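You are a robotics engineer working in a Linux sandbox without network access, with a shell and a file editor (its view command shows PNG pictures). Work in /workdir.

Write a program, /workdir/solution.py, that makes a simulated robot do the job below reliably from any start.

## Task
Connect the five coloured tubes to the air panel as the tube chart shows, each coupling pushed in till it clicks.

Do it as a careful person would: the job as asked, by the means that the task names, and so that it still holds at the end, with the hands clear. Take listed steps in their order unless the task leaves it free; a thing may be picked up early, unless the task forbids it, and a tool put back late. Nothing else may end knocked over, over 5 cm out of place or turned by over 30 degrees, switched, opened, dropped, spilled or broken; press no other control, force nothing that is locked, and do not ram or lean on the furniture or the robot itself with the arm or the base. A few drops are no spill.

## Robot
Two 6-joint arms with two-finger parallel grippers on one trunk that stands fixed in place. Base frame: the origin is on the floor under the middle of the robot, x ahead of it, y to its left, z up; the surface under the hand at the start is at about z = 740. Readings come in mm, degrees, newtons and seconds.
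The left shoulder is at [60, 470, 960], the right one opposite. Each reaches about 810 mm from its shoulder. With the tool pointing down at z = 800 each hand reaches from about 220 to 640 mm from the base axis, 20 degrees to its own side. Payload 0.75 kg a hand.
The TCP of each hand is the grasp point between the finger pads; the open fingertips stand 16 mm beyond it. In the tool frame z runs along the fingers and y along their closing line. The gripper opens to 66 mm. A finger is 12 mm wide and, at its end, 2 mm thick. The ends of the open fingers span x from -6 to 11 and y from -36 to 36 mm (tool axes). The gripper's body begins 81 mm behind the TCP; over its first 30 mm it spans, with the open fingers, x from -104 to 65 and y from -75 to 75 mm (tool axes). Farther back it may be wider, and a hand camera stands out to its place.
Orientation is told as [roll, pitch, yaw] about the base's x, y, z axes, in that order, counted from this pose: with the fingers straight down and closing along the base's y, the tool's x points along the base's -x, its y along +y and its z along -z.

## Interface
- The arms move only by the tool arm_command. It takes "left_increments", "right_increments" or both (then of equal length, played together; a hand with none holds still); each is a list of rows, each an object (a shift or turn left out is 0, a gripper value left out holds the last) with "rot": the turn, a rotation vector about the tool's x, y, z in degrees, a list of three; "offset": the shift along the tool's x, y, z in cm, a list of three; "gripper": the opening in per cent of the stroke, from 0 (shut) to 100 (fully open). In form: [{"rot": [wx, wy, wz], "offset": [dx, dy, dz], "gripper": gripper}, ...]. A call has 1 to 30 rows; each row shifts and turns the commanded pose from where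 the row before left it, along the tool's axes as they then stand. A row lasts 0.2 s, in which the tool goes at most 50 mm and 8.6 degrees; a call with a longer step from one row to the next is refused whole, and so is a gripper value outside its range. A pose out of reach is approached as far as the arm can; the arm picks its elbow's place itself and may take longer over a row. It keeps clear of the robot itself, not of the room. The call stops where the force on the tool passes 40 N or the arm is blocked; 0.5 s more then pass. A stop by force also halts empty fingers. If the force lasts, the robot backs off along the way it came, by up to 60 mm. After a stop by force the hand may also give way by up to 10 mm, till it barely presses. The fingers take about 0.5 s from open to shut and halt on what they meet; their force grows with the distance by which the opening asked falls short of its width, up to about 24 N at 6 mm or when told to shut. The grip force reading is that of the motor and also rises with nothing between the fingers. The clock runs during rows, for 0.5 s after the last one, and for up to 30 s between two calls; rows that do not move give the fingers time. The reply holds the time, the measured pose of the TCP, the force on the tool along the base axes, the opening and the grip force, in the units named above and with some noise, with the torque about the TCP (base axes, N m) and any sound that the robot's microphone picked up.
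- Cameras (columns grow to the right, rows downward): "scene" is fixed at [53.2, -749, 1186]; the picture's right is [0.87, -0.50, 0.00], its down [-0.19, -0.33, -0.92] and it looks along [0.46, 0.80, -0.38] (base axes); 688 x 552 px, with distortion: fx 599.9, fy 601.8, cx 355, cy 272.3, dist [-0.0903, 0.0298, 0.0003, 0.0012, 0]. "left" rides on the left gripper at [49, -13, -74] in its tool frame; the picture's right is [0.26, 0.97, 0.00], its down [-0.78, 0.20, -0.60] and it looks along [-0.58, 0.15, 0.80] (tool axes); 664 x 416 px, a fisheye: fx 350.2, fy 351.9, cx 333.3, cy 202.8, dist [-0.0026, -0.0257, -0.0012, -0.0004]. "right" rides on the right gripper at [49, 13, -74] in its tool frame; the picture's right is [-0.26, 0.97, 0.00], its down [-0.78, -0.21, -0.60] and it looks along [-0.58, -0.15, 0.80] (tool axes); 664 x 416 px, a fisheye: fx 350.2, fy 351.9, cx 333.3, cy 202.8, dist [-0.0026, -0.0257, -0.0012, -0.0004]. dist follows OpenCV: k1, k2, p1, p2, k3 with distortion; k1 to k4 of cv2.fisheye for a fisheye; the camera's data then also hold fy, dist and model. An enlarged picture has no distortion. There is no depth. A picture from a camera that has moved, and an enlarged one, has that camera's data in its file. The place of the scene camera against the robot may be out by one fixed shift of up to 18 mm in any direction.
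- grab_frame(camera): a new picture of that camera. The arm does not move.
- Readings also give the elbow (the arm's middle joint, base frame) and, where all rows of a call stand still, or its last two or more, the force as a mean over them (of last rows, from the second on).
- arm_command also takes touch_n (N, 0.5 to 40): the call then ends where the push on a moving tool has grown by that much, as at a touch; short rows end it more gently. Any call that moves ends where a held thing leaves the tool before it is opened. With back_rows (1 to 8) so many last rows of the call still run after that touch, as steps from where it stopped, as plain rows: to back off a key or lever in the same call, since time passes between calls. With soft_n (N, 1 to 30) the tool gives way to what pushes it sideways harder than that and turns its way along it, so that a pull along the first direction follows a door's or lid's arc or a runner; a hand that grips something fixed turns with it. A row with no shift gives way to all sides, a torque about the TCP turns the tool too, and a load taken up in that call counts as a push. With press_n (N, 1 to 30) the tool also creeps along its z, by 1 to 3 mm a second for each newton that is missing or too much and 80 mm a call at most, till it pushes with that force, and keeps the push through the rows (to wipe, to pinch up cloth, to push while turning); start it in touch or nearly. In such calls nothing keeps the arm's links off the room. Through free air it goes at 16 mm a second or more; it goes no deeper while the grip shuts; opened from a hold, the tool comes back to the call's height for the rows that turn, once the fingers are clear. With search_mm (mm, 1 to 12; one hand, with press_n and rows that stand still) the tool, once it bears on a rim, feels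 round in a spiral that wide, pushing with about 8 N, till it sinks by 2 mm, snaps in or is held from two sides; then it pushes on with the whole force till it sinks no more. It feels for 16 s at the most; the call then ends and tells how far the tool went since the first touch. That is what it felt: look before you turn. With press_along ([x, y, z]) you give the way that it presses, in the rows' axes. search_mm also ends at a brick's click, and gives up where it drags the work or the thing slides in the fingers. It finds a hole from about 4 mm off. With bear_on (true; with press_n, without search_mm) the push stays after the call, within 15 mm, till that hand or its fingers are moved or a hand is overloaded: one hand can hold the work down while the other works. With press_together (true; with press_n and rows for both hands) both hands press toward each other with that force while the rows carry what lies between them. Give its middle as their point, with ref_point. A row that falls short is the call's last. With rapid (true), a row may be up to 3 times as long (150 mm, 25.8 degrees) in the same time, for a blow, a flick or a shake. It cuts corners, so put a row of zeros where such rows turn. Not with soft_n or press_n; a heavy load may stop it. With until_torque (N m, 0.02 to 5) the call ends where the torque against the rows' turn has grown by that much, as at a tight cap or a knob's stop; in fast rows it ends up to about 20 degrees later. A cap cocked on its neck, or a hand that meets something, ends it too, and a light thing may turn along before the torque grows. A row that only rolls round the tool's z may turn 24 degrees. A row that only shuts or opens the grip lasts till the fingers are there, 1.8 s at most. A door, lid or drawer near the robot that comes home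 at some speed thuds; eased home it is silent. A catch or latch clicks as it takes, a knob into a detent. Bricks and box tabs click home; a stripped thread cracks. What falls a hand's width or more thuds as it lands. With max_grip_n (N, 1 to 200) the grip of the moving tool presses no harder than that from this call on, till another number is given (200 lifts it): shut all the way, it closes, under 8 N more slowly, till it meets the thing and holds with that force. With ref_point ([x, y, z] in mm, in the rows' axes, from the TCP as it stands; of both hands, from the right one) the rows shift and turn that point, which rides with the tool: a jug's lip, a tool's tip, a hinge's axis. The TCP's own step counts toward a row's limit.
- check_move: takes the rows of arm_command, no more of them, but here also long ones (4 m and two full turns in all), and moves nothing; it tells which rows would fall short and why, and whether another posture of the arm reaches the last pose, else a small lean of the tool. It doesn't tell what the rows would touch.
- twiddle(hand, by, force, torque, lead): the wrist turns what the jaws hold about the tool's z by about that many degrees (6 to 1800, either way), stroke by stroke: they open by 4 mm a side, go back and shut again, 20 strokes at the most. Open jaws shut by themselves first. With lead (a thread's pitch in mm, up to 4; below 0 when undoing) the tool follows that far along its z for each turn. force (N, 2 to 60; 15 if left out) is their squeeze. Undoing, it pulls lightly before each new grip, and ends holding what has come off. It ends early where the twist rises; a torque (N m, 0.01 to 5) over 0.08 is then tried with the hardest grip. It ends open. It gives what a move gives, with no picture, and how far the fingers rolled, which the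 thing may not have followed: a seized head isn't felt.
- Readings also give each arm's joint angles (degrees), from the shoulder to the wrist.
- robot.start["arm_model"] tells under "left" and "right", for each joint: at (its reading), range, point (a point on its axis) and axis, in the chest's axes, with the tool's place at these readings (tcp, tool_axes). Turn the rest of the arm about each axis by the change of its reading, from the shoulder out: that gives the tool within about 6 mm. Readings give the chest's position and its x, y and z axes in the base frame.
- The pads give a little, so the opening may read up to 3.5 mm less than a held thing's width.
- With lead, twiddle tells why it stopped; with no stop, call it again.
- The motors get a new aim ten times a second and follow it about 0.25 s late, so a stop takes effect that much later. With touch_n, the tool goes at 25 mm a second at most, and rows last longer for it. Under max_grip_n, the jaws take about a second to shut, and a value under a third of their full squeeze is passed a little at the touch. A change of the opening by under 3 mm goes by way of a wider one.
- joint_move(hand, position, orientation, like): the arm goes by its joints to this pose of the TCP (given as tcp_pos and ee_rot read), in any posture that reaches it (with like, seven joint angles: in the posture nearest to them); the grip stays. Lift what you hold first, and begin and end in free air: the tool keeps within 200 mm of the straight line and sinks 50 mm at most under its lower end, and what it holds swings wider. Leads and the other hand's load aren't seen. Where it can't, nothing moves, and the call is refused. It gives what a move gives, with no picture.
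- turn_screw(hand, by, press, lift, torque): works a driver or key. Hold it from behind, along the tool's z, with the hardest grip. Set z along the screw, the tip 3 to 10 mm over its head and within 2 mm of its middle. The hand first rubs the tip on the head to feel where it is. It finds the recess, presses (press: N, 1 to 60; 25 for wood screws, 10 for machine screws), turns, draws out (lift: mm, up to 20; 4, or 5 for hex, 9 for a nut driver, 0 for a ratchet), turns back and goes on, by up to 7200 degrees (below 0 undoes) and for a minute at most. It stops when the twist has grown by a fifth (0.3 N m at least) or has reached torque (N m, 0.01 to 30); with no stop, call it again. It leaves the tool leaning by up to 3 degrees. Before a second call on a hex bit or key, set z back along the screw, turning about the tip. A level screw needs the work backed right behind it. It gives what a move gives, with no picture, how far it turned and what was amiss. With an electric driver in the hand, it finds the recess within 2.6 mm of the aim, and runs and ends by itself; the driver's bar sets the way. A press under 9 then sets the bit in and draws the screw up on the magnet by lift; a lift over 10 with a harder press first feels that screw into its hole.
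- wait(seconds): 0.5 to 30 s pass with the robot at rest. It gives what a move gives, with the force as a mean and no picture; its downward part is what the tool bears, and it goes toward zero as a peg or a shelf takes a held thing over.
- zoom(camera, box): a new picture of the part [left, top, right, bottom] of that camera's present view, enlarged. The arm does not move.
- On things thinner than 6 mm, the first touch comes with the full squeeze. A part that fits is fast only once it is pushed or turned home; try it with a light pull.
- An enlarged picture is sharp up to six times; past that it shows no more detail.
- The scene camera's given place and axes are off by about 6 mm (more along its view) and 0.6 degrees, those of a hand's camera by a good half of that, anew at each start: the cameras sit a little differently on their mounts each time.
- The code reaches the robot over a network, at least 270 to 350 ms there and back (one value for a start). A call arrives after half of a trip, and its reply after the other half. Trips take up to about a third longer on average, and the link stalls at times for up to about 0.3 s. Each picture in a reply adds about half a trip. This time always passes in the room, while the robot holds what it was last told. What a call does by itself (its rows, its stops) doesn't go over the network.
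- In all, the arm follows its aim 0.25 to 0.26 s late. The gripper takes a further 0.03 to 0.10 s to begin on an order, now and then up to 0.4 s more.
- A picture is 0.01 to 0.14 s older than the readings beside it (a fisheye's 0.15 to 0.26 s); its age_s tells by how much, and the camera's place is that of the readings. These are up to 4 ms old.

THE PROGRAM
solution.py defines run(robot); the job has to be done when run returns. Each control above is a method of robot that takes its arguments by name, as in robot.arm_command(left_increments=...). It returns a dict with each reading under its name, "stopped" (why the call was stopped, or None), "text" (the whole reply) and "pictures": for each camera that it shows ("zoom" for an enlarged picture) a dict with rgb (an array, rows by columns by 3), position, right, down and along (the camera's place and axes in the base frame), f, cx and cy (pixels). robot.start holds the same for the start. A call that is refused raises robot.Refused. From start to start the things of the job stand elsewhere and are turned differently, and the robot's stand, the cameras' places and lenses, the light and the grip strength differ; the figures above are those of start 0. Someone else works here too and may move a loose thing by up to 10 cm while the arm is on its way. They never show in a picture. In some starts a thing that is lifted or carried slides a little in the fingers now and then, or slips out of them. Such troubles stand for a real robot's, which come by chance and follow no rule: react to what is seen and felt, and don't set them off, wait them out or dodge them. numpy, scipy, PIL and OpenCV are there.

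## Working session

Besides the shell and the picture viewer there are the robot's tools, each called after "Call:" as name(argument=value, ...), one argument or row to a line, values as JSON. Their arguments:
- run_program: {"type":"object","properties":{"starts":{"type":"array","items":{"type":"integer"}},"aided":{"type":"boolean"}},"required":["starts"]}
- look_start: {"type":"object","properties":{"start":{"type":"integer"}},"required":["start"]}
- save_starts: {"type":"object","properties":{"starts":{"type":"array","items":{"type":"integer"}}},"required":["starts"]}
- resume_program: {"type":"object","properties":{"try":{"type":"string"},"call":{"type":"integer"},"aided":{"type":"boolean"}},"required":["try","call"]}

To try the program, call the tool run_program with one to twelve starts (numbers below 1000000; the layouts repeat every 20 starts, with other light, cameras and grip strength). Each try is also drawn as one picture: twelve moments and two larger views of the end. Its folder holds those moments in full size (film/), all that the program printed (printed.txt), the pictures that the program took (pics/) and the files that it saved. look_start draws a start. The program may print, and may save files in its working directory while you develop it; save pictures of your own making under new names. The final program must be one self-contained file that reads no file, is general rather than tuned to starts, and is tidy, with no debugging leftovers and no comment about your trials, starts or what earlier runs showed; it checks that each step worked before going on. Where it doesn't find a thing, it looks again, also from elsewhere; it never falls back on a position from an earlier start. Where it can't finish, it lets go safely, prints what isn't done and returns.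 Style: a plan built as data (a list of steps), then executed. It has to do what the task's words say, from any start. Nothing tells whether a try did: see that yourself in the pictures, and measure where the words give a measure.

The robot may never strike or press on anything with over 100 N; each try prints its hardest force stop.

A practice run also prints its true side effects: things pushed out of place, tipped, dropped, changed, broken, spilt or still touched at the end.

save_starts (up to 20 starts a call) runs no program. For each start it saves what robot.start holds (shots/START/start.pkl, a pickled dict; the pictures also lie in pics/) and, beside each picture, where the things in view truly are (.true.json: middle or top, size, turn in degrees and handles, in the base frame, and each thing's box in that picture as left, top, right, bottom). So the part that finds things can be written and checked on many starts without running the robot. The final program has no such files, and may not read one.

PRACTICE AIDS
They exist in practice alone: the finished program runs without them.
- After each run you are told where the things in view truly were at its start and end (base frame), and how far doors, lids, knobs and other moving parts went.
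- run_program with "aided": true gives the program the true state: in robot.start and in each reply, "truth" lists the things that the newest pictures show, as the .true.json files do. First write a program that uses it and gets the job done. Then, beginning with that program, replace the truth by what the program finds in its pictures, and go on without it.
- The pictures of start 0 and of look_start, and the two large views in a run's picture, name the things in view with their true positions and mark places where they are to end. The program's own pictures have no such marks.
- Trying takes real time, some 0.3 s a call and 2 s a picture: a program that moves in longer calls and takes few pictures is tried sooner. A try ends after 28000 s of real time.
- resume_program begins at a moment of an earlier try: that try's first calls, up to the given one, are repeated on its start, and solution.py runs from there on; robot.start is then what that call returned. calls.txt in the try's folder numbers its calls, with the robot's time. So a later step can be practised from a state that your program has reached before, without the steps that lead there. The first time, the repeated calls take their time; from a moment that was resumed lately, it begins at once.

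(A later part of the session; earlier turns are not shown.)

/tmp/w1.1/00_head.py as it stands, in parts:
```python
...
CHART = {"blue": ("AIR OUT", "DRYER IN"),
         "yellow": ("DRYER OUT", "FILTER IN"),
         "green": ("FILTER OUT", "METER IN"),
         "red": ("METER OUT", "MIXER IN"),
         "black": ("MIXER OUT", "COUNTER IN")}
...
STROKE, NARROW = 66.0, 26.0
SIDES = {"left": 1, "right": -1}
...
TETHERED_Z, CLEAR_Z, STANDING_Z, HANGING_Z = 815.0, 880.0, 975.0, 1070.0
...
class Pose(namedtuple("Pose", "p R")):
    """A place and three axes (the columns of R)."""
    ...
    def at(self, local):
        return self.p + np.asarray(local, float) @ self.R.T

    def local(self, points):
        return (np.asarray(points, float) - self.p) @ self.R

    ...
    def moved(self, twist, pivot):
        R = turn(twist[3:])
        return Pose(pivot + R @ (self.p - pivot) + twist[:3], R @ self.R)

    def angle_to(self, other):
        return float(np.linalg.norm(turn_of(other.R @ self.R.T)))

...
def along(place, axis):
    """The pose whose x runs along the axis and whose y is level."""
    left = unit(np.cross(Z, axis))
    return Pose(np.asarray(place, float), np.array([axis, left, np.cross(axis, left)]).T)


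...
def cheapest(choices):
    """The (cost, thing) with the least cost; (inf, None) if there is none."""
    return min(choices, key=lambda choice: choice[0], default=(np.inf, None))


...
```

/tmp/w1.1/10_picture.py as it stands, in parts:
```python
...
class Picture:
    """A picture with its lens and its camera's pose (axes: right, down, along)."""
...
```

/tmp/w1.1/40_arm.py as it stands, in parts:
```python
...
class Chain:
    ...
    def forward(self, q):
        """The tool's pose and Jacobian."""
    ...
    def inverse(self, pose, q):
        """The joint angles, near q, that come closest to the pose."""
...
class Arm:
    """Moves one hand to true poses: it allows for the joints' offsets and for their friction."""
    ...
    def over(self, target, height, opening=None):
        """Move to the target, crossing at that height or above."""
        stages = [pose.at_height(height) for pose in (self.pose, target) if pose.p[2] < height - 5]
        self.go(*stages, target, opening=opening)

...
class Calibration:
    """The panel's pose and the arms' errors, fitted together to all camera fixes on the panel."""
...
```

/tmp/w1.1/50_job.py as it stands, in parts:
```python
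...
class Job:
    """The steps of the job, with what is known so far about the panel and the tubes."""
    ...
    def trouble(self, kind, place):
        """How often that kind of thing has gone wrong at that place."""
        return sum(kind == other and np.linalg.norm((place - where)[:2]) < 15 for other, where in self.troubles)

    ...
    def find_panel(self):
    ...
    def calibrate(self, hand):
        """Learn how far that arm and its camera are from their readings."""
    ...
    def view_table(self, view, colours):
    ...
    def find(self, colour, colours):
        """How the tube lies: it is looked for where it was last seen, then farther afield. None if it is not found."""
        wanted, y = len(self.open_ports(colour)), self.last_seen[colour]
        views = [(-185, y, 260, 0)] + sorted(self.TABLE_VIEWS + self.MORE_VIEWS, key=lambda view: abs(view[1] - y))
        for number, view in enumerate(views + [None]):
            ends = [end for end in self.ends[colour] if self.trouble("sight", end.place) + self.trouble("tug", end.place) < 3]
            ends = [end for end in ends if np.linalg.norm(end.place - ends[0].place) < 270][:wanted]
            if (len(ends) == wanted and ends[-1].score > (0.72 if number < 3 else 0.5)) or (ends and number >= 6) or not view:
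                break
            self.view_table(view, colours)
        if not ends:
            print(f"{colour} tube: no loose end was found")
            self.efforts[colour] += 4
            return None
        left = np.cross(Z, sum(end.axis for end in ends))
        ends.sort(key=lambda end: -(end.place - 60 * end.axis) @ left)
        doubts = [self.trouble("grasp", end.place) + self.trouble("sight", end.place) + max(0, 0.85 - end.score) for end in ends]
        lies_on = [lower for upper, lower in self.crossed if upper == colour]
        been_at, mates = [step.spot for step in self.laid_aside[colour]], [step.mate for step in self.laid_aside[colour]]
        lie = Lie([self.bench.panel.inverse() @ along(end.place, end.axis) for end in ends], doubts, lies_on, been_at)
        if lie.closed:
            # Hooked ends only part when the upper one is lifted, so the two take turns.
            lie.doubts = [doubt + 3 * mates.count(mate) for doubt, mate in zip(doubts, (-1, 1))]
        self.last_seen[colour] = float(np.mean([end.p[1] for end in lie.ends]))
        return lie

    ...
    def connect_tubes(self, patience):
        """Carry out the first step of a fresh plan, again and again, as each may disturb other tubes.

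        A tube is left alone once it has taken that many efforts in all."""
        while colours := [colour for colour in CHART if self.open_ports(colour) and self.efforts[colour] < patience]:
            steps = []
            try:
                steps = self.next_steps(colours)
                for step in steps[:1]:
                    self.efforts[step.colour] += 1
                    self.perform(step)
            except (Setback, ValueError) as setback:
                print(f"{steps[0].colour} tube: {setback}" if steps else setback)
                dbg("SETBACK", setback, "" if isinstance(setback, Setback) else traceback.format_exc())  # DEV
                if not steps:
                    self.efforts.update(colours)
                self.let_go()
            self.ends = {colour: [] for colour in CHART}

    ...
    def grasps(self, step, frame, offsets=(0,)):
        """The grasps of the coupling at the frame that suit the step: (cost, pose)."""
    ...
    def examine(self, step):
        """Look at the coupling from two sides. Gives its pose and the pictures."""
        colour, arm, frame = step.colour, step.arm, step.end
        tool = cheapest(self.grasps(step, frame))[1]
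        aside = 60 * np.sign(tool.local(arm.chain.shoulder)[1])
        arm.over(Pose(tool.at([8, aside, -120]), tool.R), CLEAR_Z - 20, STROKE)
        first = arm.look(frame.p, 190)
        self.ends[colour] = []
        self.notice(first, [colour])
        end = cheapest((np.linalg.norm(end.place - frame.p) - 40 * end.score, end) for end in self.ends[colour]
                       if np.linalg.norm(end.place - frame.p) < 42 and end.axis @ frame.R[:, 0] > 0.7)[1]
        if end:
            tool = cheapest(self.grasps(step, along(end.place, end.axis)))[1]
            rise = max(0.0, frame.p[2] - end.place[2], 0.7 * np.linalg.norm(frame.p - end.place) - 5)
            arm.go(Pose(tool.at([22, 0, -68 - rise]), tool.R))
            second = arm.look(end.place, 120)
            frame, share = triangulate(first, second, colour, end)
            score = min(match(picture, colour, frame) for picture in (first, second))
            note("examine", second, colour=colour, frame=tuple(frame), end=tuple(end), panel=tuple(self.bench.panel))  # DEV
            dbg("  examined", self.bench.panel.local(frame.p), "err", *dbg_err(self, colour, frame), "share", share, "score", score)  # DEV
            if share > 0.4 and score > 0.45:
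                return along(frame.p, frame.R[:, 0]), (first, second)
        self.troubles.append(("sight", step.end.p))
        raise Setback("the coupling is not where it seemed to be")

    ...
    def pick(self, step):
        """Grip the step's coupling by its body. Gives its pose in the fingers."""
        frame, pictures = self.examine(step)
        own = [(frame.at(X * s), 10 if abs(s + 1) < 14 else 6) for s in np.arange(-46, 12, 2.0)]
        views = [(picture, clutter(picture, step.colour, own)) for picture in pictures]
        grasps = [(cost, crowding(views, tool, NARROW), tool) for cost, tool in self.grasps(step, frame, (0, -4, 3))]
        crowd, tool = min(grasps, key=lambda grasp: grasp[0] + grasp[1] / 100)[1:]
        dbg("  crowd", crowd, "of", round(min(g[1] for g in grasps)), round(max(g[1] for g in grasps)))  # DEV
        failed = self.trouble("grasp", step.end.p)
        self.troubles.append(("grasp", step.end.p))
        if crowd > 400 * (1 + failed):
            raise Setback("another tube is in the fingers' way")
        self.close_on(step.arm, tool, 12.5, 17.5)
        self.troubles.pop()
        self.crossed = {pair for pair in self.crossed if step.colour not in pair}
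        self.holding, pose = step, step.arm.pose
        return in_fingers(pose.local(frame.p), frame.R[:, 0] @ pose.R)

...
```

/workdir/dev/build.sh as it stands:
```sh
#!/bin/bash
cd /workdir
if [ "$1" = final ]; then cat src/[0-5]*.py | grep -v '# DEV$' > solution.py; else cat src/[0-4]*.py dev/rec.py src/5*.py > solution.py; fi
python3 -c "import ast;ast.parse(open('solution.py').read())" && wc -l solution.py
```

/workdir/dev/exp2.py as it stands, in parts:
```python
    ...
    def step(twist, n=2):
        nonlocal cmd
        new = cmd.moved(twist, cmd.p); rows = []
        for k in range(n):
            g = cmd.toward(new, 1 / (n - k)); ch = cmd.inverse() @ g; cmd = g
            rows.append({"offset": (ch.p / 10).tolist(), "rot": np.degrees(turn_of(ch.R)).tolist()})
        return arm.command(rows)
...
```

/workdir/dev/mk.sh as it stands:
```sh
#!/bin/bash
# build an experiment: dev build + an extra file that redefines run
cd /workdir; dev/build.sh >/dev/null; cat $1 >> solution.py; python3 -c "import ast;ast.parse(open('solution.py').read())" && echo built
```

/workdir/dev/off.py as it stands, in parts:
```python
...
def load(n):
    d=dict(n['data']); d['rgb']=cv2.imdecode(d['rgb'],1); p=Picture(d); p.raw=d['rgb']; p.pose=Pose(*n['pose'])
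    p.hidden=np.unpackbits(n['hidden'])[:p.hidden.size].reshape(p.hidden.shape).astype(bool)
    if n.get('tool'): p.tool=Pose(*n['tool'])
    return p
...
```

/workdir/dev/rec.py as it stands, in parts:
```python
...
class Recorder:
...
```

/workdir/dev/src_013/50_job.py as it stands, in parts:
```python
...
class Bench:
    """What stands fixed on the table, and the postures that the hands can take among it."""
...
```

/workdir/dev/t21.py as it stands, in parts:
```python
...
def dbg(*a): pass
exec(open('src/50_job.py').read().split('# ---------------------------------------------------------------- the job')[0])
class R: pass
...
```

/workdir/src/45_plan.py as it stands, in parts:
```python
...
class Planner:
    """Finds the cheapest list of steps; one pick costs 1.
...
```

```bash
cd /workdir && python3 - <<'E'
p='src/50_job.py'
s=open(p).read()
s=s.replace('''        """Look at the coupling from two sides. Gives its pose and the pictures."""
        colour, arm, frame = step.colour, step.arm, step.end
        tool = cheapest(self.grasps(step, frame))[1]
        aside = 60 * np.sign(tool.local(arm.chain.shoulder)[1])
        arm.over(Pose(tool.at([8, aside, -120]), tool.R), CLEAR_Z - 20, STROKE)
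''','''        """Look at the coupling from two sides, other ones each time. Gives its pose and the pictures."""
        colour, arm, frame = step.colour, step.arm, step.end
        roll = (0, 22, -22)[self.trouble("sight", frame.p) % 3]
        sway = np.r_[0, 0, abs(roll) / 2, math.radians(roll) * frame.R[:, 0]]
        tool = cheapest(self.grasps(step, frame))[1].moved(sway, frame.p)
        aside = 60 * (np.sign(roll * tool.R[:, 1] @ frame.R[:, 1]) or np.sign(tool.local(arm.chain.shoulder)[1]))
        arm.over(Pose(tool.at([8, aside, -120]), tool.R), CLEAR_Z - 20, STROKE)
''')
s=s.replace('''            tool = cheapest(self.grasps(step, along(end.place, end.axis)))[1]
            rise''','''            tool = cheapest(self.grasps(step, along(end.place, end.axis)))[1].moved(sway, end.place)
            rise''')
s=s.replace('''if self.trouble("sight", end.place) + self.trouble("tug", end.place) < 3]''','''if self.trouble("sight", end.place) < 3]''')
s=s.replace('''        A tube is left alone once it has taken that many efforts in all."""
''','''        A tube is left alone once it has taken that many efforts in all."""
        self.troubles = [(kind, place) for kind, place in self.troubles if kind != "sight"]
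''')
open(p,'w').write(s)
E
cat > dev/exp26.py <<'E'

_survey = Job.survey
def survey(self):
    self.bench = Bench(self.arms, self.calibration.panel)
    self.bench.seated = frozenset(SEATED_NOW)
    self.planner = Planner(self.bench)
    for view in self.TABLE_VIEWS:
        self.view_table(view, CHART)
    for colour, ends in self.ends.items():
        self.last_seen[colour] = float(np.mean([self.bench.panel.local(end.place)[1] for end in ends[:2]] or 0))
Job.survey = survey
SEATED_NOW = {0, 1, 2, 3, 4, 5, 8}
E
sed -n '1,94p' src/40_arm.py
```

```text
# ---------------------------------------------------------------- the arms

class Chain:
    """An arm's kinematics, from the model that the robot gives."""

    def __init__(self, start, hand):
        model = start["arm_model"][hand]
        chest = Pose(np.array(start["chest position"], float), np.array(start["chest axes"], float).T)
        self.joints = [i for i, axis in enumerate(model["axis"]) if np.linalg.norm(axis) > 0.5]
        self.zero = np.radians(model["at"])[self.joints]
        self.limits = np.radians(model["range"])[self.joints].T
        self.points = chest.at(model["point"])[self.joints]
        self.axes = unit(np.array(model["axis"], float)[self.joints] @ chest.R.T)
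        self.tool = chest @ Pose(np.array(model["tcp"], float), Rotation.from_matrix(np.array(model["tool_axes"]).T).as_matrix())
        self.shoulder, elbow, wrist = self.points[[1, 2, 4]]
        self.upper, self.fore, self.hand = np.linalg.norm([elbow - self.shoulder, wrist - elbow, self.tool.p - wrist], axis=1)

    def forward(self, q):
        """The tool's pose and Jacobian."""
        R, t, points, axes = np.eye(3), np.zeros(3), [], []
        for point, axis, angle in zip(self.points, self.axes, q - self.zero):
            points.append(R @ point + t)
            axes.append(R @ axis)
            R = R @ turn(axis * angle)
            t = points[-1] - R @ point
        tool = Pose(t, R) @ self.tool
        return tool, np.vstack([np.cross(axes, tool.p - np.array(points)).T, np.transpose(axes)])

    def inverse(self, pose, q):
        """The joint angles, near q, that come closest to the pose."""
        lever = np.repeat([1.0, 200.0], 3)
        for _ in range(40):
            tool, J = self.forward(q)
            miss = np.r_[pose.p - tool.p, turn_of(pose.R @ tool.R.T)] * lever
            if np.abs(miss).max() < 0.02:
                break
            J = J * lever[:, None]
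            step = np.linalg.solve(J.T @ J + 25 * np.eye(6), J.T @ miss)
            q = np.clip(q + step * min(1, 0.3 / np.abs(step).max()), *self.limits)
        return q

    def within_reach(self, pose):
        """The pose, drawn toward the shoulder on its level if it lies too far out."""
        out = pose.p - self.hand * pose.R[:, 2] - self.shoulder
        longest = math.sqrt(max(0, (self.upper + self.fore - 10) ** 2 - out[2] ** 2))
        return pose.shifted(out * [1, 1, 0] * min(0, longest / math.hypot(*out[:2]) - 1))

    def strain(self, pose):
        """0 for an easy pose, growing as the elbow or the wrist gets straight; infinite out of reach."""
        wrist = pose.p - self.hand * pose.R[:, 2]
        span = np.linalg.norm(wrist - self.shoulder)
        spare = self.upper + self.fore - span
        if spare < 12 or span < 230:
            return np.inf
        out = (wrist - self.shoulder) / span
        angle = math.acos((self.upper ** 2 + span ** 2 - self.fore ** 2) / (2 * self.upper * span))
        elbow = self.shoulder + self.upper * (out * math.cos(angle) + unit(Z - out * out[2]) * math.sin(angle))
        forearm = unit(wrist - elbow)
        bend = math.degrees(math.acos(min(1, forearm @ pose.R[:, 2])))
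        if bend > 118 or np.cross(forearm, pose.R[:, 2]) @ np.cross(Z, out) < 0.17:
            return np.inf
        return float(2 * ramp(spare, 45, 12) ** 2 + 2 * ramp(bend, 30, 10) ** 2)


class Arm:
    """Moves one hand to true poses: it allows for the joints' offsets and for their friction."""

    # Spread of the unknowns: joint offsets, sag of shoulder and elbow, shift and turn of the camera.
    SPREAD = np.r_[np.radians([1, 1, 1, 3, 3, 3, 0.3, 0.3]), 3, 3, 3, np.radians([0.4, 0.4, 0.4])]
    STIFFNESS = np.array([65, 260, 280, 70, 145, 20]) * 1e3

    def __init__(self, robot, hand):
        self.robot, self.hand, self.side = robot, hand, SIDES[hand]
        self.chain = Chain(robot.start, hand)
        self.mount = self.chain.tool.inverse() @ Picture(robot.start["pictures"][hand]).pose
        self.errors = np.zeros(len(self.SPREAD))
        self.band = np.radians([0.25, 0.8, 0.5, 0.5, 0.4, 0.35])
        self.play = np.zeros(6)
        self.parked = False
        self.take(robot.start)
        self.aim = self.chain.forward(self.q)[0]

    def take(self, reply):
        angles = Rotation.from_euler("xyz", reply[self.hand + "_ee_rot"], degrees=True)
        pose = Pose(np.array(reply[self.hand + "_tcp_pos"], float), angles.as_matrix() @ DOWN)
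        self.q = self.chain.inverse(pose, np.radians(reply[self.hand + "_joint angles"])[self.chain.joints])
        self.width = reply[self.hand + "_grip_width"]
        self.force = np.array(reply[self.hand + "_contact_force"], float)
        self.squeeze = reply[self.hand + "_grasp_force"]  # DEV

    def offsets(self, q, errors):
        levers = self.chain.forward(q)[1][2, 1:3] / 300
        return errors[:6] + np.r_[0, errors[6:8] * levers, 0, 0, 0]
```

```bash
cd /workdir && sed -i 's/aside = 60 \* (np.sign(roll \* tool.R\[:, 1\] @ frame.R\[:, 1\]) or/aside = 60 * (np.sign(-roll * tool.R[:, 1] @ frame.R[:, 1]) or/' src/50_job.py && grep -n "aside = 60" src/50_job.py && cat >> dev/exp26.py <<'E'
_rec_init = Recorder.__init__
def _resumed(self, robot):
    _rec_init(self, robot)
    start = dict(robot.start)
    dbg("keys", list(start), list(start.get("pictures", {})))
    pictures = dict(start.get("pictures") or {})
    for camera in ("scene", "left", "right"):
        if camera not in pictures:
            pictures[camera] = robot.grab_frame(camera=camera)["pictures"][camera]
    start["pictures"] = pictures
    self.start = start
Recorder.__init__ = _resumed
E
dev/mk.sh dev/exp26.py; grep -l "resume\|resumed" dev/exp*.py
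```

```text
264:        aside = 60 * (np.sign(-roll * tool.R[:, 1] @ frame.R[:, 1]) or np.sign(tool.local(arm.chain.shoulder)[1]))
built
dev/exp26.py
```

Call:
resume_program(
  try="034_start200615",
  call=404,
  aided=true,
)

```text
start 200615: the program ran to its end; ended at 808 s after 83 calls; force stops 0; side effects: none; picture: runs/035_start200615/film.png
truly, at the start (base frame, mm): blue tube middle [321.0, 74.0, 744.0]; blue coupling middle [380.0, 166.0, 748.0], turned -55.0 degrees; blue coupling middle [428.0, 99.0, 748.0], turned -55.0 degrees; yellow tube middle [337.0, -211.0, 744.0]; yellow coupling middle [399.0, -122.0, 748.0], turned -56.0 degrees; yellow coupling middle [444.0, -188.0, 748.0], turned -56.0 degrees; green tube middle [278.0, 315.0, 744.0]; green coupling middle [384.0, 340.0, 748.0], turned -98.0 degrees; green coupling middle [372.0, 261.0, 748.0], turned -98.0 degrees; red tube middle [316.0, -327.0, 744.0]; red coupling middle [412.0, -275.0, 748.0], turned -83.0 degrees; red coupling middle [421.0, -354.0, 748.0], turned -83.0 degrees; black tube middle [305.0, -76.0, 749.0]; black coupling middle [400.0, -58.0, 750.0], turned 118.0 degrees; black coupling middle [399.0, -83.0, 749.0], turned 69.0 degrees; tube chart middle [748.0, 44.0, 903.0], turned -81.0 degrees
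truly, at the end (base frame, mm): blue tube middle [389.0, 192.0, 767.0]; blue coupling middle [488.0, 247.0, 780.0], turned -89.0 degrees; blue coupling middle [488.0, 137.0, 780.0], turned -90.0 degrees; yellow tube middle [388.0, 137.0, 769.0]; yellow coupling middle [487.0, 192.0, 780.0], turned -89.0 degrees; yellow coupling middle [488.0, 82.0, 780.0], turned -90.0 degrees; green tube middle [346.0, -1.0, 754.0]; green coupling middle [488.0, 27.0, 780.0], turned -90.0 degrees; green coupling middle [341.0, -132.0, 748.0], turned -146.0 degrees; red tube middle [393.0, -110.0, 768.0]; red coupling middle [488.0, -28.0, 780.0], turned -90.0 degrees; red coupling middle [488.0, -193.0, 780.0], turned -90.0 degrees; black coupling middle [399.0, -471.0, 749.0], turned 99.0 degrees; tube chart middle [748.0, 44.0, 903.0], turned -81.0 degrees
Giving up: the panel was not found
Not done: blue tube to DRYER IN, blue tube to AIR OUT, yellow tube to DRYER OUT, yellow tube to FILTER IN, green tube to FILTER OUT, green tube to METER IN, red tube to MIXER IN, red tube to METER OUT, black tube to MIXER OUT, black tube to COUNTER IN
```

```bash
cd /workdir && cat > dev/exp27.py <<'E'

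def run(robot):
    robot = Recorder(robot)
    job = Job(robot)
    job.find_panel(); job.calibrate("left"); job.calibrate("right")
    dbg("STATE", repr(([a.errors.tolist() for a in job.arms], job.calibration.panel.p.tolist(), job.calibration.panel.R.tolist())))
E
dev/mk.sh dev/exp27.py
```

```text
built
```

Call:
run_program(
  starts=[200615],
  aided=true,
)

```text
start 200615: the program ran to its end; ended at 67 s after 38 calls; force stops 0; side effects: none; picture: runs/036_start200615/film.png
truly, at the start (base frame, mm): blue tube middle [321.0, 74.0, 744.0]; blue coupling middle [380.0, 166.0, 748.0], turned -55.0 degrees; blue coupling middle [428.0, 99.0, 748.0], turned -55.0 degrees; yellow tube middle [337.0, -211.0, 744.0]; yellow coupling middle [399.0, -122.0, 748.0], turned -56.0 degrees; yellow coupling middle [444.0, -188.0, 748.0], turned -56.0 degrees; green tube middle [278.0, 315.0, 744.0]; green coupling middle [384.0, 340.0, 748.0], turned -98.0 degrees; green coupling middle [372.0, 261.0, 748.0], turned -98.0 degrees; red tube middle [316.0, -327.0, 744.0]; red coupling middle [412.0, -275.0, 748.0], turned -83.0 degrees; red coupling middle [421.0, -354.0, 748.0], turned -83.0 degrees; black tube middle [305.0, -76.0, 749.0]; black coupling middle [400.0, -58.0, 750.0], turned 118.0 degrees; black coupling middle [399.0, -83.0, 749.0], turned 69.0 degrees; tube chart middle [748.0, 44.0, 903.0], turned -81.0 degrees
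truly, at the end (base frame, mm): blue tube middle [321.0, 74.0, 744.0]; blue coupling middle [380.0, 166.0, 748.0], turned -55.0 degrees; blue coupling middle [428.0, 99.0, 748.0], turned -55.0 degrees; yellow tube middle [337.0, -211.0, 744.0]; yellow coupling middle [399.0, -122.0, 748.0], turned -56.0 degrees; yellow coupling middle [444.0, -188.0, 748.0], turned -56.0 degrees; green tube middle [278.0, 315.0, 744.0]; green coupling middle [384.0, 340.0, 748.0], turned -98.0 degrees; green coupling middle [372.0, 261.0, 748.0], turned -98.0 degrees; red tube middle [316.0, -327.0, 744.0]; red coupling middle [412.0, -275.0, 748.0], turned -83.0 degrees; red coupling middle [421.0, -354.0, 748.0], turned -83.0 degrees; black tube middle [305.0, -76.0, 749.0]; black coupling middle [400.0, -58.0, 750.0], turned 118.0 degrees; black coupling middle [399.0, -83.0, 749.0], turned 69.0 degrees; tube chart middle [748.0, 44.0, 903.0], turned -81.0 degrees
```

```bash
cd /workdir && st=$(grep STATE runs/036_start200615/dbg.txt | sed 's/.*STATE //') && cat >> dev/exp26.py <<E
STATE = $st
def find_panel(self):
    for arm, errors in zip(self.arms, STATE[0]): arm.errors = np.array(errors)
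    self.calibration = Calibration(self.arms, Pose(np.array(STATE[1]), np.array(STATE[2])))
Job.find_panel = find_panel
Job.calibrate = lambda self, hand: None
E
head -3 runs/035_start200615/dbg.txt; dev/mk.sh dev/exp26.py
```

```text
[0] keys ['stopped', 'text', 't', 'left_tcp_pos', 'left_ee_rot', 'left_contact_force', 'left_wrist_torque', 'left_grip_width', 'left_grasp_force', 'left_joint angles', 'left_elbow', 'right_tcp_pos', 'right_ee_rot', 'right_contact_force', 'right_wrist_torque', 'right_grip_width', 'right_grasp_force', 'right_joint angles', 'right_elbow', 'chest position', 'chest axes', 'taken', 'truth', 'pictures', 'arm_model'] ['right']
[0] panel 14.06 [482.5 -15.  740. ]
[3] first left (array([-37.2, -23.9,   0.3]), (np.int64(269), np.int64(49)))
built
```

Call:
resume_program(
  try="034_start200615",
  call=404,
  aided=true,
)

```text
start 200615: the program ran to its end; ended at 682 s after 5 calls; force stops 0; side effects: none; picture: runs/037_start200615/film.png
truly, at the start (base frame, mm): blue tube middle [321.0, 74.0, 744.0]; blue coupling middle [380.0, 166.0, 748.0], turned -55.0 degrees; blue coupling middle [428.0, 99.0, 748.0], turned -55.0 degrees; yellow tube middle [337.0, -211.0, 744.0]; yellow coupling middle [399.0, -122.0, 748.0], turned -56.0 degrees; yellow coupling middle [444.0, -188.0, 748.0], turned -56.0 degrees; green tube middle [278.0, 315.0, 744.0]; green coupling middle [384.0, 340.0, 748.0], turned -98.0 degrees; green coupling middle [372.0, 261.0, 748.0], turned -98.0 degrees; red tube middle [316.0, -327.0, 744.0]; red coupling middle [412.0, -275.0, 748.0], turned -83.0 degrees; red coupling middle [421.0, -354.0, 748.0], turned -83.0 degrees; black tube middle [305.0, -76.0, 749.0]; black coupling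 middle [400.0, -58.0, 750.0], turned 118.0 degrees; black coupling middle [399.0, -83.0, 749.0], turned 69.0 degrees; tube chart middle [748.0, 44.0, 903.0], turned -81.0 degrees
truly, at the end (base frame, mm): blue tube middle [389.0, 192.0, 767.0]; blue coupling middle [488.0, 247.0, 780.0], turned -89.0 degrees; blue coupling middle [488.0, 137.0, 780.0], turned -90.0 degrees; yellow tube middle [388.0, 137.0, 769.0]; yellow coupling middle [487.0, 192.0, 780.0], turned -89.0 degrees; yellow coupling middle [488.0, 82.0, 780.0], turned -90.0 degrees; green tube middle [346.0, -1.0, 754.0]; green coupling middle [488.0, 27.0, 780.0], turned -90.0 degrees; green coupling middle [341.0, -132.0, 748.0], turned -146.0 degrees; red tube middle [393.0, -110.0, 768.0]; red coupling middle [488.0, -28.0, 780.0], turned -90.0 degrees; red coupling middle [488.0, -193.0, 780.0], turned -90.0 degrees; black tube middle [301.0, -528.0, 745.0]; black coupling middle [404.0, -571.0, 749.0], turned 90.0 degrees; black coupling middle [399.0, -471.0, 749.0], turned 99.0 degrees; red cassette middle [350.0, -750.0, 756.0], turned -110.0 degrees
Giving up: index -1 is out of bounds for axis 0 with size 0
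Not done: green tube to METER IN, black tube to MIXER OUT, black tube to COUNTER IN
```

```bash
cd /workdir && cat runs/037_start200615/dbg.txt | cut -c1-250; cat src/10_picture.py
```

```text
[0] keys ['stopped', 'text', 't', 'left_tcp_pos', 'left_ee_rot', 'left_contact_force', 'left_wrist_torque', 'left_grip_width', 'left_grasp_force', 'left_joint angles', 'left_elbow', 'right_tcp_pos', 'right_ee_rot', 'right_contact_force', 'right_wrist
[3] GIVING UP Traceback (most recent call last):
  File "solution.py", line 1846, in run
    step(*arguments)
    ~~~~^^^^^^^^^^^^
  File "solution.py", line 1862, in survey
    self.view_table(view, CHART)
    ~~~~~~~~~~~~~~~^^^^^^^^^^^^^
  File "solution.py", line 1480, in view_table
    self.notice(picture, colours)
    ~~~~~~~~~~~^^^^^^^^^^^^^^^^^^
  File "solution.py", line 1469, in notice
    found = [end for end in spot_couplings(picture, colour, self.bench.panel) if end.score > 0.5 and not is_seated(end, colour)]
                            ~~~~~~~~~~~~~~^^^^^^^^^^^^^^^^^^^^^^^^^^^^^^^^^^^
  File "solution.py", line 557, in spot_couplings
    top = np.nan_to_num(sample(picture.colours[colour], picture.project(grid))) * seen
                               ^^^^^^^^^^^^^^^
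    val = self.func(instance)
  File "solution.py", line 248, in colours
    hue, saturation, value = np.moveaxis(cv2.cvtColor(self.rgb / self.white(), cv2.COLOR_RGB2HSV), 2, 0)
                                                                 ~~~~~~~~~~^^
  File "solution.py", line 242, in white
    plain = pixels[(top - low < 0.3 * top) & (low > 0.45 * np.percentile(low, 90))]
                                                           ~~~~~~~~~~~~~^^^^^^^^^
    return _quantile_unchecked(
        a, q, axis, out, overwrite_input, method, keepdims, weights)
    return _ureduce(a,
                    func=_quantile_ureduce_func,
    ...<5 lines>...
                    overwrite_input=overwrite_input,
                    method=method)
    r = func(a, **kwargs)
    result = _quantile(arr,
                       quantiles=q,
    ...<2 lines>...
                       out=out,
                       weights=wgt)
    slices_having_nans = np.isnan(arr[-1, ...])
                                  ~~~^^^^^^^^^
IndexError: index -1 is out of bounds for axis 0 with size 0

[3] real time 5.97 cpu 0.72 seated [0, 1, 2, 3, 4, 5, 8]

# ---------------------------------------------------------------- pictures

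class Picture:
    """A picture with its lens and its camera's pose (axes: right, down, along)."""

    def __init__(self, data):
        axes = np.array([data["right"], data["down"], data["along"]], float).T
        self.pose = Pose(np.array(data["position"], float), Rotation.from_matrix(axes).as_matrix())
        self.f = np.array([data["f"], data.get("fy", data["f"])], float)
        self.c = np.array([data["cx"], data["cy"]], float)
        self.model = data.get("model")
        self.dist = np.array(data.get("dist", np.zeros(5)), float)
        self.rgb = cv2.GaussianBlur(np.asarray(data["rgb"], np.float32), (0, 0), 0.6 if self.model else 1.4)
        self.size = np.array(self.rgb.shape[1::-1])
        self.hidden = np.zeros(self.rgb.shape[:2], bool)

    def project(self, points, pose=None):
        x, y, z = np.moveaxis((pose or self.pose).local(points), -1, 0)
        k = self.dist
        if self.model == "fisheye":
            r = np.hypot(x, y) + 1e-9
            t = np.minimum(np.arctan2(r, z), 1.45)
            t2 = t * t
            s = t * (1 + t2 * (k[0] + t2 * (k[1] + t2 * (k[2] + t2 * k[3])))) / r
            u, v = x * s, y * s
        else:
            x, y = x / np.maximum(z, 1e-3), y / np.maximum(z, 1e-3)
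            r2 = np.minimum(x * x + y * y, 1.5)
            s = 1 + r2 * (k[0] + r2 * (k[1] + r2 * k[4]))
            u = x * s + 2 * k[2] * x * y + k[3] * (r2 + 2 * x * x)
            v = y * s + k[2] * (r2 + 2 * y * y) + 2 * k[3] * x * y
        return np.stack([u, v], -1) * self.f + self.c

    def shows(self, points, margin=0):
        uv = self.project(points)
        ahead = unit(self.pose.local(points))[..., 2] > 0.55
        return ahead & (uv > margin).all(-1) & (uv < self.size - 1 - margin).all(-1)

    def scale(self, points):
        """Pixels per mm at these points."""
        return self.f[0] / np.linalg.norm(points - self.pose.p, axis=-1)

    def hide_fingers(self, tool, opening):
        """Mark the pixels that the hand's own fingers cover."""
        depths, margin = np.arange(16.5, -75, -4.0), 0.5
        mask = np.zeros(self.hidden.shape, np.uint8)
        for side in (-1, 1):
            slices = [[(x, side * (opening / 2 + y), z) for x in (front - margin, back + margin) for y in (inner - margin, outer + margin)]
                      for z, front, back, inner, outer in zip(depths, *finger_at(depths))]
            corners = np.clip(self.project(tool.at(slices)), -9000, 9000).round().astype(np.int32)
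            for near, far in zip(corners[:-1], corners[1:]):
                cv2.fillConvexPoly(mask, cv2.convexHull(np.r_[near, far]), 1)
        self.hidden = mask > 0

    @cached_property
    def grey(self):
        return np.log(self.rgb.mean(2) + 10)

    @cached_property
    def yellowness(self):
        r, g, b = np.moveaxis(self.rgb, 2, 0)
        return (np.minimum(r, g) - b) / (r + g + b + 60)

    def white(self):
        """The colour of the table and the panel in this picture."""
        pixels = self.rgb[::4, ::4][~self.hidden[::4, ::4]]
        top, low = pixels.max(1), pixels.min(1)
        plain = pixels[(top - low < 0.3 * top) & (low > 0.45 * np.percentile(low, 90))]
        return np.median(plain if len(plain) else pixels, axis=0) + 1

    @cached_property
    def colours(self):
        """How much each pixel looks like each tube, from 0 to 1, and how dark it is; NaN where the view is blocked."""
        hue, saturation, value = np.moveaxis(cv2.cvtColor(self.rgb / self.white(), cv2.COLOR_RGB2HSV), 2, 0)
        chroma = saturation * value / (value + 0.15)
        like = {name: ramp(chroma / full, 0.25, 0.75) * ramp(np.abs((hue - own + 180) % 360 - 180), 34, 20)
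                for name, (own, full) in TINTS.items()}
        coarse = (100 * np.where(self.hidden, 1, np.clip(value, 0.7, 1.5))[::8, ::8]).astype(np.uint8)
        light = cv2.resize(cv2.medianBlur(coarse, min(round(self.f[0] / 50), 20) * 2 + 1), value.shape[::-1]) / 100
        like["black"] = ramp(value / light, 0.68, 0.4) * ramp(chroma, 0.38, 0.22)
        like["dark"] = 1.4 * ramp(value / light, 1.1, 0.1) * ramp(chroma, 0.55, 0.25)
        return {name: np.where(self.hidden, np.nan, image).astype(np.float32) for name, image in like.items()}


def ramp(value, zero, one):
    return np.clip((value - zero) / (one - zero), 0, 1)


def disc(radius):
    return cv2.getStructuringElement(cv2.MORPH_ELLIPSE, (2 * radius + 1,) * 2)


def sample(image, pixels):
    """The image's values at these pixels; NaN outside it."""
    flat = np.asarray(pixels, np.float32).reshape(-1, 2)
    grid = np.pad(flat, ((0, -len(flat) % 1024), (0, 0))).reshape(-1, 1024, 2)
    out = cv2.remap(image, grid, None, cv2.INTER_LINEAR, borderMode=cv2.BORDER_CONSTANT, borderValue=(np.nan,) * 4)
    return out.reshape(-1, *image.shape[2:])[:len(flat)].reshape(pixels.shape[:-1] + image.shape[2:])


def peak(response):
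    """Each row's highest peak: its place, counted from the row's middle, and its height."""
    r = np.nan_to_num(response, nan=-9.0)
    rows, k = np.arange(len(r)), 1 + r[:, 1:-1].argmax(1)
    a, b, c = r[rows, k - 1], r[rows, k], r[rows, k + 1]
    real = (b >= a) & (b >= c) & (a > -9) & (c > -9)
    fraction = np.clip(0.5 * (c - a) / np.maximum(2 * b - a - c, 1e-6), -0.5, 0.5)
    return k + fraction - (r.shape[1] - 1) / 2, np.where(real, b, 0)


def cross_sections(picture, image, points, tangents, normals):
    """Profiles of the image across model edges, with the pixels, directions and steps they run on."""
    uv = picture.project(points)
    run = picture.project(points + 0.5 * tangents) - uv
    across = unit(run)[:, ::-1] * [1, -1]
    scale = 2 * ((picture.project(points + 0.5 * normals) - uv) * across).sum(1)
    across *= np.sign(scale)[:, None]
    step = np.maximum(0.25 * np.abs(scale), 0.5)
    at = uv[:, None] + (across * step[:, None])[:, None] * np.arange(-20, 21)[:, None]
    profiles = sum(sample(image, at + side * run[:, None]) for side in (-1, 0, 1)) / 3
    return profiles, uv, across, step, np.clip(np.linalg.norm(run, axis=1) / 1.25, 0, 1)


def fall(profiles):
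    """How much the profiles drop at each place; four places are lost at each end."""
    return (profiles[:, 2:-6] - profiles[:, 6:-2] + 0.5 * (profiles[:, 3:-5] - profiles[:, 5:-3])) / 1.5


def nearest_edges(response, step, limit):
    offsets = np.abs(np.arange(response.shape[1]) - response.shape[1] // 2)
    return peak(np.where(offsets * step[:, None] > (np.maximum(limit, 1.5) + step)[:, None], np.nan, response))
```

```bash
cd /workdir && python3 - <<'E'
p='src/40_arm.py'
s=open(p).read()
s=s.replace('''        self.mount = self.chain.tool.inverse() @ Picture(robot.start["pictures"][hand]).pose
''','')
s=s.replace('''        self.aim = self.chain.forward(self.q)[0]

    def take''','''        self.aim = self.chain.forward(self.q)[0]
        self.mount = self.aim.inverse() @ Picture(robot.start["pictures"][hand]).pose

    def take''')
open(p,'w').write(s)
E
cat > /tmp/m.py <<'E'
exec(open('/workdir/dev/off.py').read())
class R: pass
for S in range(0,20,3):
    r=R(); r.start=pickle.load(open(f'/workdir/shots/{S}/start.pkl','rb'))
    for h in SIDES:
        a=Arm(r,h); old=a.chain.tool.inverse()@Picture(r.start['pictures'][h]).pose
        print(S,h,(a.mount.p-old.p).round(2).tolist(),round(math.degrees(a.mount.angle_to(old)),3))
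E
python3 /tmp/m.py
```

```text
0 left [0.29, -0.05, 0.0] 0.042
0 right [0.12, 0.29, 0.21] 0.025
3 left [-0.06, 0.12, 0.06] 0.052
3 right [0.35, -0.13, 0.13] 0.057
6 left [-0.0, -0.01, 0.2] 0.038
6 right [0.03, -0.25, 0.31] 0.044
9 left [-0.04, 0.3, -0.12] 0.067
9 right [-0.05, 0.28, 0.03] 0.041
12 left [-0.18, -0.07, -0.22] 0.056
12 right [-0.19, -0.02, -0.01] 0.043
15 left [0.0, 0.27, -0.09] 0.037
15 right [-0.13, -0.05, 0.07] 0.048
18 left [0.06, -0.29, 0.13] 0.05
18 right [0.11, -0.19, 0.01] 0.041
```

```bash
cd /workdir && cp dev/src_033/40_arm.py src/40_arm.py && cat >> dev/exp26.py <<'E'
_arm_init = Arm.__init__
def _arm_resumed(self, robot, hand):
    _arm_init(self, robot, hand)
    self.mount = self.aim.inverse() @ Picture(robot.start["pictures"][hand]).pose
Arm.__init__ = _arm_resumed
E
dev/mk.sh dev/exp26.py
```

```text
built
```

Call:
resume_program(
  try="034_start200615",
  call=404,
  aided=true,
)

```text
start 200615: the program ran to its end; ended at 1250 s after 348 calls; force stops 0; side effects: none; picture: runs/038_start200615/film.png
truly, at the start (base frame, mm): blue tube middle [321.0, 74.0, 744.0]; blue coupling middle [380.0, 166.0, 748.0], turned -55.0 degrees; blue coupling middle [428.0, 99.0, 748.0], turned -55.0 degrees; yellow tube middle [337.0, -211.0, 744.0]; yellow coupling middle [399.0, -122.0, 748.0], turned -56.0 degrees; yellow coupling middle [444.0, -188.0, 748.0], turned -56.0 degrees; green tube middle [278.0, 315.0, 744.0]; green coupling middle [384.0, 340.0, 748.0], turned -98.0 degrees; green coupling middle [372.0, 261.0, 748.0], turned -98.0 degrees; red tube middle [316.0, -327.0, 744.0]; red coupling middle [412.0, -275.0, 748.0], turned -83.0 degrees; red coupling middle [421.0, -354.0, 748.0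], turned -83.0 degrees; black tube middle [305.0, -76.0, 749.0]; black coupling middle [400.0, -58.0, 750.0], turned 118.0 degrees; black coupling middle [399.0, -83.0, 749.0], turned 69.0 degrees; tube chart middle [748.0, 44.0, 903.0], turned -81.0 degrees
truly, at the end (base frame, mm): blue tube middle [389.0, 192.0, 767.0]; blue coupling middle [488.0, 247.0, 780.0], turned -89.0 degrees; blue coupling middle [488.0, 137.0, 780.0], turned -90.0 degrees; yellow tube middle [388.0, 137.0, 769.0]; yellow coupling middle [487.0, 192.0, 780.0], turned -89.0 degrees; yellow coupling middle [488.0, 82.0, 780.0], turned -90.0 degrees; green tube middle [393.0, -55.0, 768.0]; green coupling middle [488.0, 27.0, 780.0], turned -90.0 degrees; green coupling middle [488.0, -137.0, 780.0], turned -91.0 degrees; red tube middle [427.0, -128.0, 794.0]; red coupling middle [488.0, -29.0, 780.0], turned -86.0 degrees; red coupling middle [488.0, -193.0, 779.0], turned -89.0 degrees; black tube middle [401.0, -159.0, 783.0]; black coupling middle [488.0, -83.0, 781.0], turned 91.0 degrees; black coupling middle [488.0, -247.0, 780.0], turned 88.0 degrees
green tube: another tube is in the fingers' way
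green tube: the coupling is not where it seemed to be
green tube: another tube is in the fingers' way
green tube: another tube is in the fingers' way
green tube: another tube is in the fingers' way
green tube: another tube is in the fingers' way
green tube: holds without a click in METER IN
green tube: may be loose in METER IN
green tube: clicked into METER IN
black tube: clicked into COUNTER IN
black tube: clicked into MIXER OUT
All five tubes are connected.
```

```bash
cd /workdir && grep -v "see \|TEXT" runs/038_start200615/dbg.txt | cut -c1-330 | sed -n '2,90p'; ls runs/038_start200615/pics | grep png | tr '\n' ' '
```

```text
[3]   room {1: 592.0, -1: 718.0}
[16]   room {1: 610.0, -1: 718.0}
[23] MOVE green right [-164.5 -135.7    8. ] -71 port 7 spot None mate 0
[27]   examined [-157.4 -133.4    7. ] err [ 4.7 -4.  -0.8] 1 pitch 0 head -57 share 0.64 score 0.71
[27]   crowd 3825.93 of 3815 4545
[27] SETBACK another tube is in the fingers' way 
[34] MOVE green right [-164.3 -136.     7.7] -71 port 7 spot None mate 0
[36] TUG 0.33 (array([-193.5,  -62.9,   18.8]), array([-48.9,  50.1,   0. ]))
[40]   down [-0.3  0.8 -1.5] [-2.   1.   6.1]
[41]   eased [-0.3  0.8 -1.5] [-1.1  0.   7.6]
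[42]   width 4.80 squeeze 32.60
[54] MOVE green right [-157.7 -128.3    8.9] -72 port 7 spot None mate 0
[58]   examined [-165.  -130.9    6.8] err [-3.9 -4.4 -1. ] 17 pitch -1 head -89 share 0.13 score 0.52
[58] SETBACK the coupling is not where it seemed to be 
[65] MOVE green right [-157.8 -128.4    8.5] -72 port 7 spot None mate 0
[70]   examined [-157.7 -129.     7.9] err [ 3.5 -2.6  0.1] 0 pitch 0 head -72 share 0.60 score 0.70
[70]   crowd 2177.25 of 2112 3424
[70] SETBACK another tube is in the fingers' way 
[77] MOVE green right [-157.9 -128.4    8.5] -72 port 7 spot None mate 0
[79] TUG 0.47 (array([-182.7,  -54. ,   18.8]), array([-60.2,  35.7,   0. ]))
[83]   down [ 0.2 -0.6 -1.5] [-1.5  0.7  8.8]
[84]   eased [ 0.2 -0.6 -1.5] [-1.   1.3 10.3]
[85]   width 4.80 squeeze 32.80
[97] MOVE green right [-159.  -127.9    8. ] -73 port 7 spot None mate 0
[102]   examined [-158.5 -128.5    7.9] err [ 3.7 -3.1  0.1] 1 pitch 0 head -72 share 0.60 score 0.81
[102]   crowd 2214.68 of 2215 3353
[102] SETBACK another tube is in the fingers' way 
[109] MOVE green right [-158.8 -128.1    8.2] -72 port 7 spot None mate 0
[111] TUG 0.39 (array([-182.8,  -53.4,   18.8]), array([-60.2,  35.7,   0. ]))
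[115]   down [ 0.8 -0.9 -2. ] [0.5 2.  6.9]
[116]   eased [ 0.7 -0.8 -2. ] [-0.1  2.8  8. ]
[117]   width 4.80 squeeze 33.40
[129] MOVE green right [-165.2 -130.1    7.9] -86 port 7 spot None mate 0
[134]   examined [-158.1 -129.1    6.9] err [ 4.  -3.7 -0.9] 0 pitch 0 head -73 share 0.57 score 0.81
[134]   crowd 2767.64 of 2731 4112
[134] SETBACK another tube is in the fingers' way 
[141] MOVE green right [-159.  -127.7    8.2] -72 port 7 spot None mate 0
[143] TUG 0.39 (array([-184.7,  -53.4,   18.8]), array([-60.2,  35.7,   0. ]))
[147]   down [ 0.4 -0.6 -1.7] [-1.5 -0.4  6.3]
[148]   eased [ 0.4 -0.6 -1.6] [0.  2.1 6.8]
[149]   width 4.80 squeeze 32.90
[161] MOVE green right [-159.3 -126.9    8.7] -71 port 7 spot None mate 0
[166]   examined [-158.4 -127.6    8.5] err [ 3.8 -2.2  0.7] 1 pitch 0 head -72 share 0.58 score 0.68
[166]   crowd 2207.01 of 2207 3530
[166] SETBACK another tube is in the fingers' way 
[173] MOVE green right [-158.8 -127.5    8.8] -71 port 7 spot None mate 0
[175] TUG 0.41 (array([-184.1,  -53.2,   18.8]), array([-60.2,  35.7,   0. ]))
[179]   down [-0.1 -1.  -1.4] [-1.9 -0.3  5. ]
[180]   width 4.80 squeeze 32.60
[192] MOVE green right [-158.6 -127.1    8.3] -72 port 7 spot None mate 0
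[197]   examined [-158.8 -127.1    8.4] err [ 3.4 -2.7  0.5] 1 pitch 0 head -72 share 0.56 score 0.79
[197]   crowd 2378.03 of 2306 3319
[200]   down [ 0.   0.2 -0.6] [-0.5  1.   4.6]
[201]   width 14.50 squeeze 32.80
[207]   held [ 1.2  0.5 12. ] moved [-2.8  0.5  2. ] 1.33 err [ 4.8 -4.5 -0.4] 2 pitch 1 head -1 share 0.67
[207]   port [0.4 0.2 0.6] (np.int64(41), np.int64(30)) cost 0.00
[226]   push False -1.5/-2(-0.2,0.7) -1.2/-1(-1.0,-1.3) 1.1/0(0.1,0.0) 2.1/-0(0.1,0.5) 3.5/1(-0.4,-0.5) 3.9/2(-0.4,-0.4) 5.9/4(-0.3,-0.7) 7.3/3(-0.2,-0.5) 8.4/5(-0.3,-0.6) 8.9/6(-0.4,-0.6) 9.6/9(-0.3,-0.5) 10.2/11(-0.2,-0.6) 11.6/13(-0.2,-0.7) 12.0/16(-0.1,-0.8) 12.2/20(0.1,-0.5) 12.4/24(0.1,-0.5)
[231]   pull -0.70 -5.97
[236] GAP 7 green 2.19 share 0.90 match 0.64 fix (array([0.4, 0.1, 0.4]), (np.int64(214), np.int64(59))) err [ 3.9 -4.3 -0.9] 3 pitch -2 head -2
[238] GAP 7 green 2.50 share 0.97 match 0.98 fix (array([ 0.4,  0.3, -0.1]), (np.int64(206), np.int64(65))) err [ 3.6 -4.2 -1.2] 3 pitch -2 head -3
[242]   down [-0.2 -0.1 -0.3] [-3.1 -2.9  1.9]
[243]   width 14.70 squeeze 32.60
[247]   push True 10.6/4(0.1,0.3) 10.7/6(0.1,0.2) 11.1/8(0.0,0.0) 13.1/9(0.1,-0.2)
[249]   pull -0.06 -8.28
[255]   room {1: 610.0, -1: 718.0}
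[255]     plan 1.20 2.70 2
[255] PLAN [] blaR9> blaR6
[255] MOVE black right [-101.  -471.     6.8] 9 port 9 spot None mate -1
[259]   examined [-100.9 -470.2    9. ] err [-0.8 -2.5  0.1] 1 pitch 3 head 9 share 0.74 score 0.80
[259]   crowd 0.00 of 0 0
[262]   down [-0.1  0.  -0.6] [-6.  -1.5  6.7]
[263]   width 14.50 squeeze 32.70
[270]   held [-0.3  0.7 12.3] moved [-2.2  0.7  1.3] 1.23 err [ 2.5 -4.  -0.2] 1 pitch 1 head -1 share 0.97
[270]   port [0.4 0.3 0.2] (np.int64(36), np.int64(23)) cost 0.00
[287]   push True -0.1/1(-0.6,-0.0) 1.2/-1(0.0,-0.3) 2.0/-0(0.0,0.2) 3.0/1(-0.2,-0.6) 3.5/3(0.1,-0.3) 4.4/4(0.0,0.1) 4.9/5(0.0,0.0) 6.9/3(0.0,-0.3) 8.0/5(-0.3,-0.3) 8.6/6(-0.1,-0.3) 9.0/10(0.0,-0.3) 10.1/13(0.1,-0.3) 11.8/9(-0.0,-0.3) 14.2/12(-0.3,-0.6)
[289]   pull -0.10 -3.12
[295]   room {1: 610.0, -1: 718.0}
[295] MOVE black right [ -77.5 -381.5    6.8] -39 port 6 spot None mate 0
[299]   examined [ -76.2 -380.5    8.3] err [ 1.  -3.   0.5] 1 pitch 1 head -39 share 0.73 score 0.98
[299]   crowd 0.00 of 0 0
[302]   down [-0.1  0.9 -0.5] [-5.5 -1.5  8.3]
[303]   width 14.70 squeeze 32.90
[309]   held [ 0.5  0.9 12. ] moved [-1.3  0.9  0.4] 1.02 err [ 3.8 -3.8  0.8] 1 pitch 1 head 0 share 0.78
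[309]   port [0.7 0.  0.4] (np.int64(29), np.int64(24)) cost 0.00
[325]   push True -1.5/-0(0.4,0.9) -0.2/-0(0.0,-0.3) 1.0/0(-0.2,-0.5) 2.4/-2(0.6,0.3) 3.4/-1(0.8,0.1) 3.7/3(0.7,0.1) 4.0/3(0.4,0.3) 4.7/5(0.4,0.4) 7.2/6(0.5,0.2) 8.1/9(0.7,0.2) 8.7/10(0.7,0.5) 9.3/13(0.6,0.3) 13.4/10(0.6,0.2)
[327]   pull -0.28 -4.96
[332] GAP 8 red 0.02 share 0.78 match 0.91 fix (array([ 0.4, -0. ,  0.3]), (np.int64(185), np.int64(39))) err [ 2.4 -3.8  1.3] 5 pitch 3 head 1
[332] GAP 9 black -0.61 share 0.94 match 0.83 fix (array([ 0.4, -0. ,  0.3]), (np.int64(185), np.int64(39))) err [ 2.4 -4.2 -0. ] 1 pitch 0 head -3
[334] GAP 6 black -0.88 share 0.95 match 0.77 fix (array([ 0.7,  0.1, -0.1]), (np.int64(185), np.int64(39))) err [ 4.6 -4.1 -0.8] 1 pitch -1 head 1
454_right.png 455_scene.png 456_left.png 459_right.png 461_right.png 463_right.png 465_right.png 468_left.png 470_left.png 472_left.png 476_right.png 478_right.png 480_right.png 482_zoom.png 484_zoom.png 487_right.png 489_right.png 491_right.png 493_right.png 508_right.png 510_right.png 512_right.png 514_zoom.png 516_zoom.png 519_right.png 521_right.png 524_right.png 527_zoom.png 529_zoom.png 532_right.png 534_right.png 536_right.png 538_right.png 553_right.png 555_right.png 557_right.png 560_zoom.png 562_zoom.png 565_right.png 567_right.png 569_right.png 571_right.png 586_right.png 588_right.png 590_right.png 593_zoom.png 595_zoom.png 598_right.png 600_right.png 602_right.png 605_right.png 619_right.png 621_right.png 623_right.png 626_zoom.png 628_zoom.png 631_right.png 633_right.png 636_right.png 638_right.png 651_right.png 653_right.png 655_right.png 658_zoom.png 660_zoom.png 671_zoom.png 700_zoom.png 702_zoom.png 720_right.png 722_zoom.png 724_zoom.png 735_zoom.png 761_right.png 763_zoom.png 765_zoom.png 775_zoom.png 799_zoom.png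 801_zoom.png 803_zoom.png 807_zoom.png 809_zoom.png 
```

```bash
cd /workdir && sed -i 's/if crowd > 400 \* (1 + failed):/if crowd > 400 * 2 ** failed:/' src/50_job.py && dev/build.sh
```

```text
1854 solution.py
```

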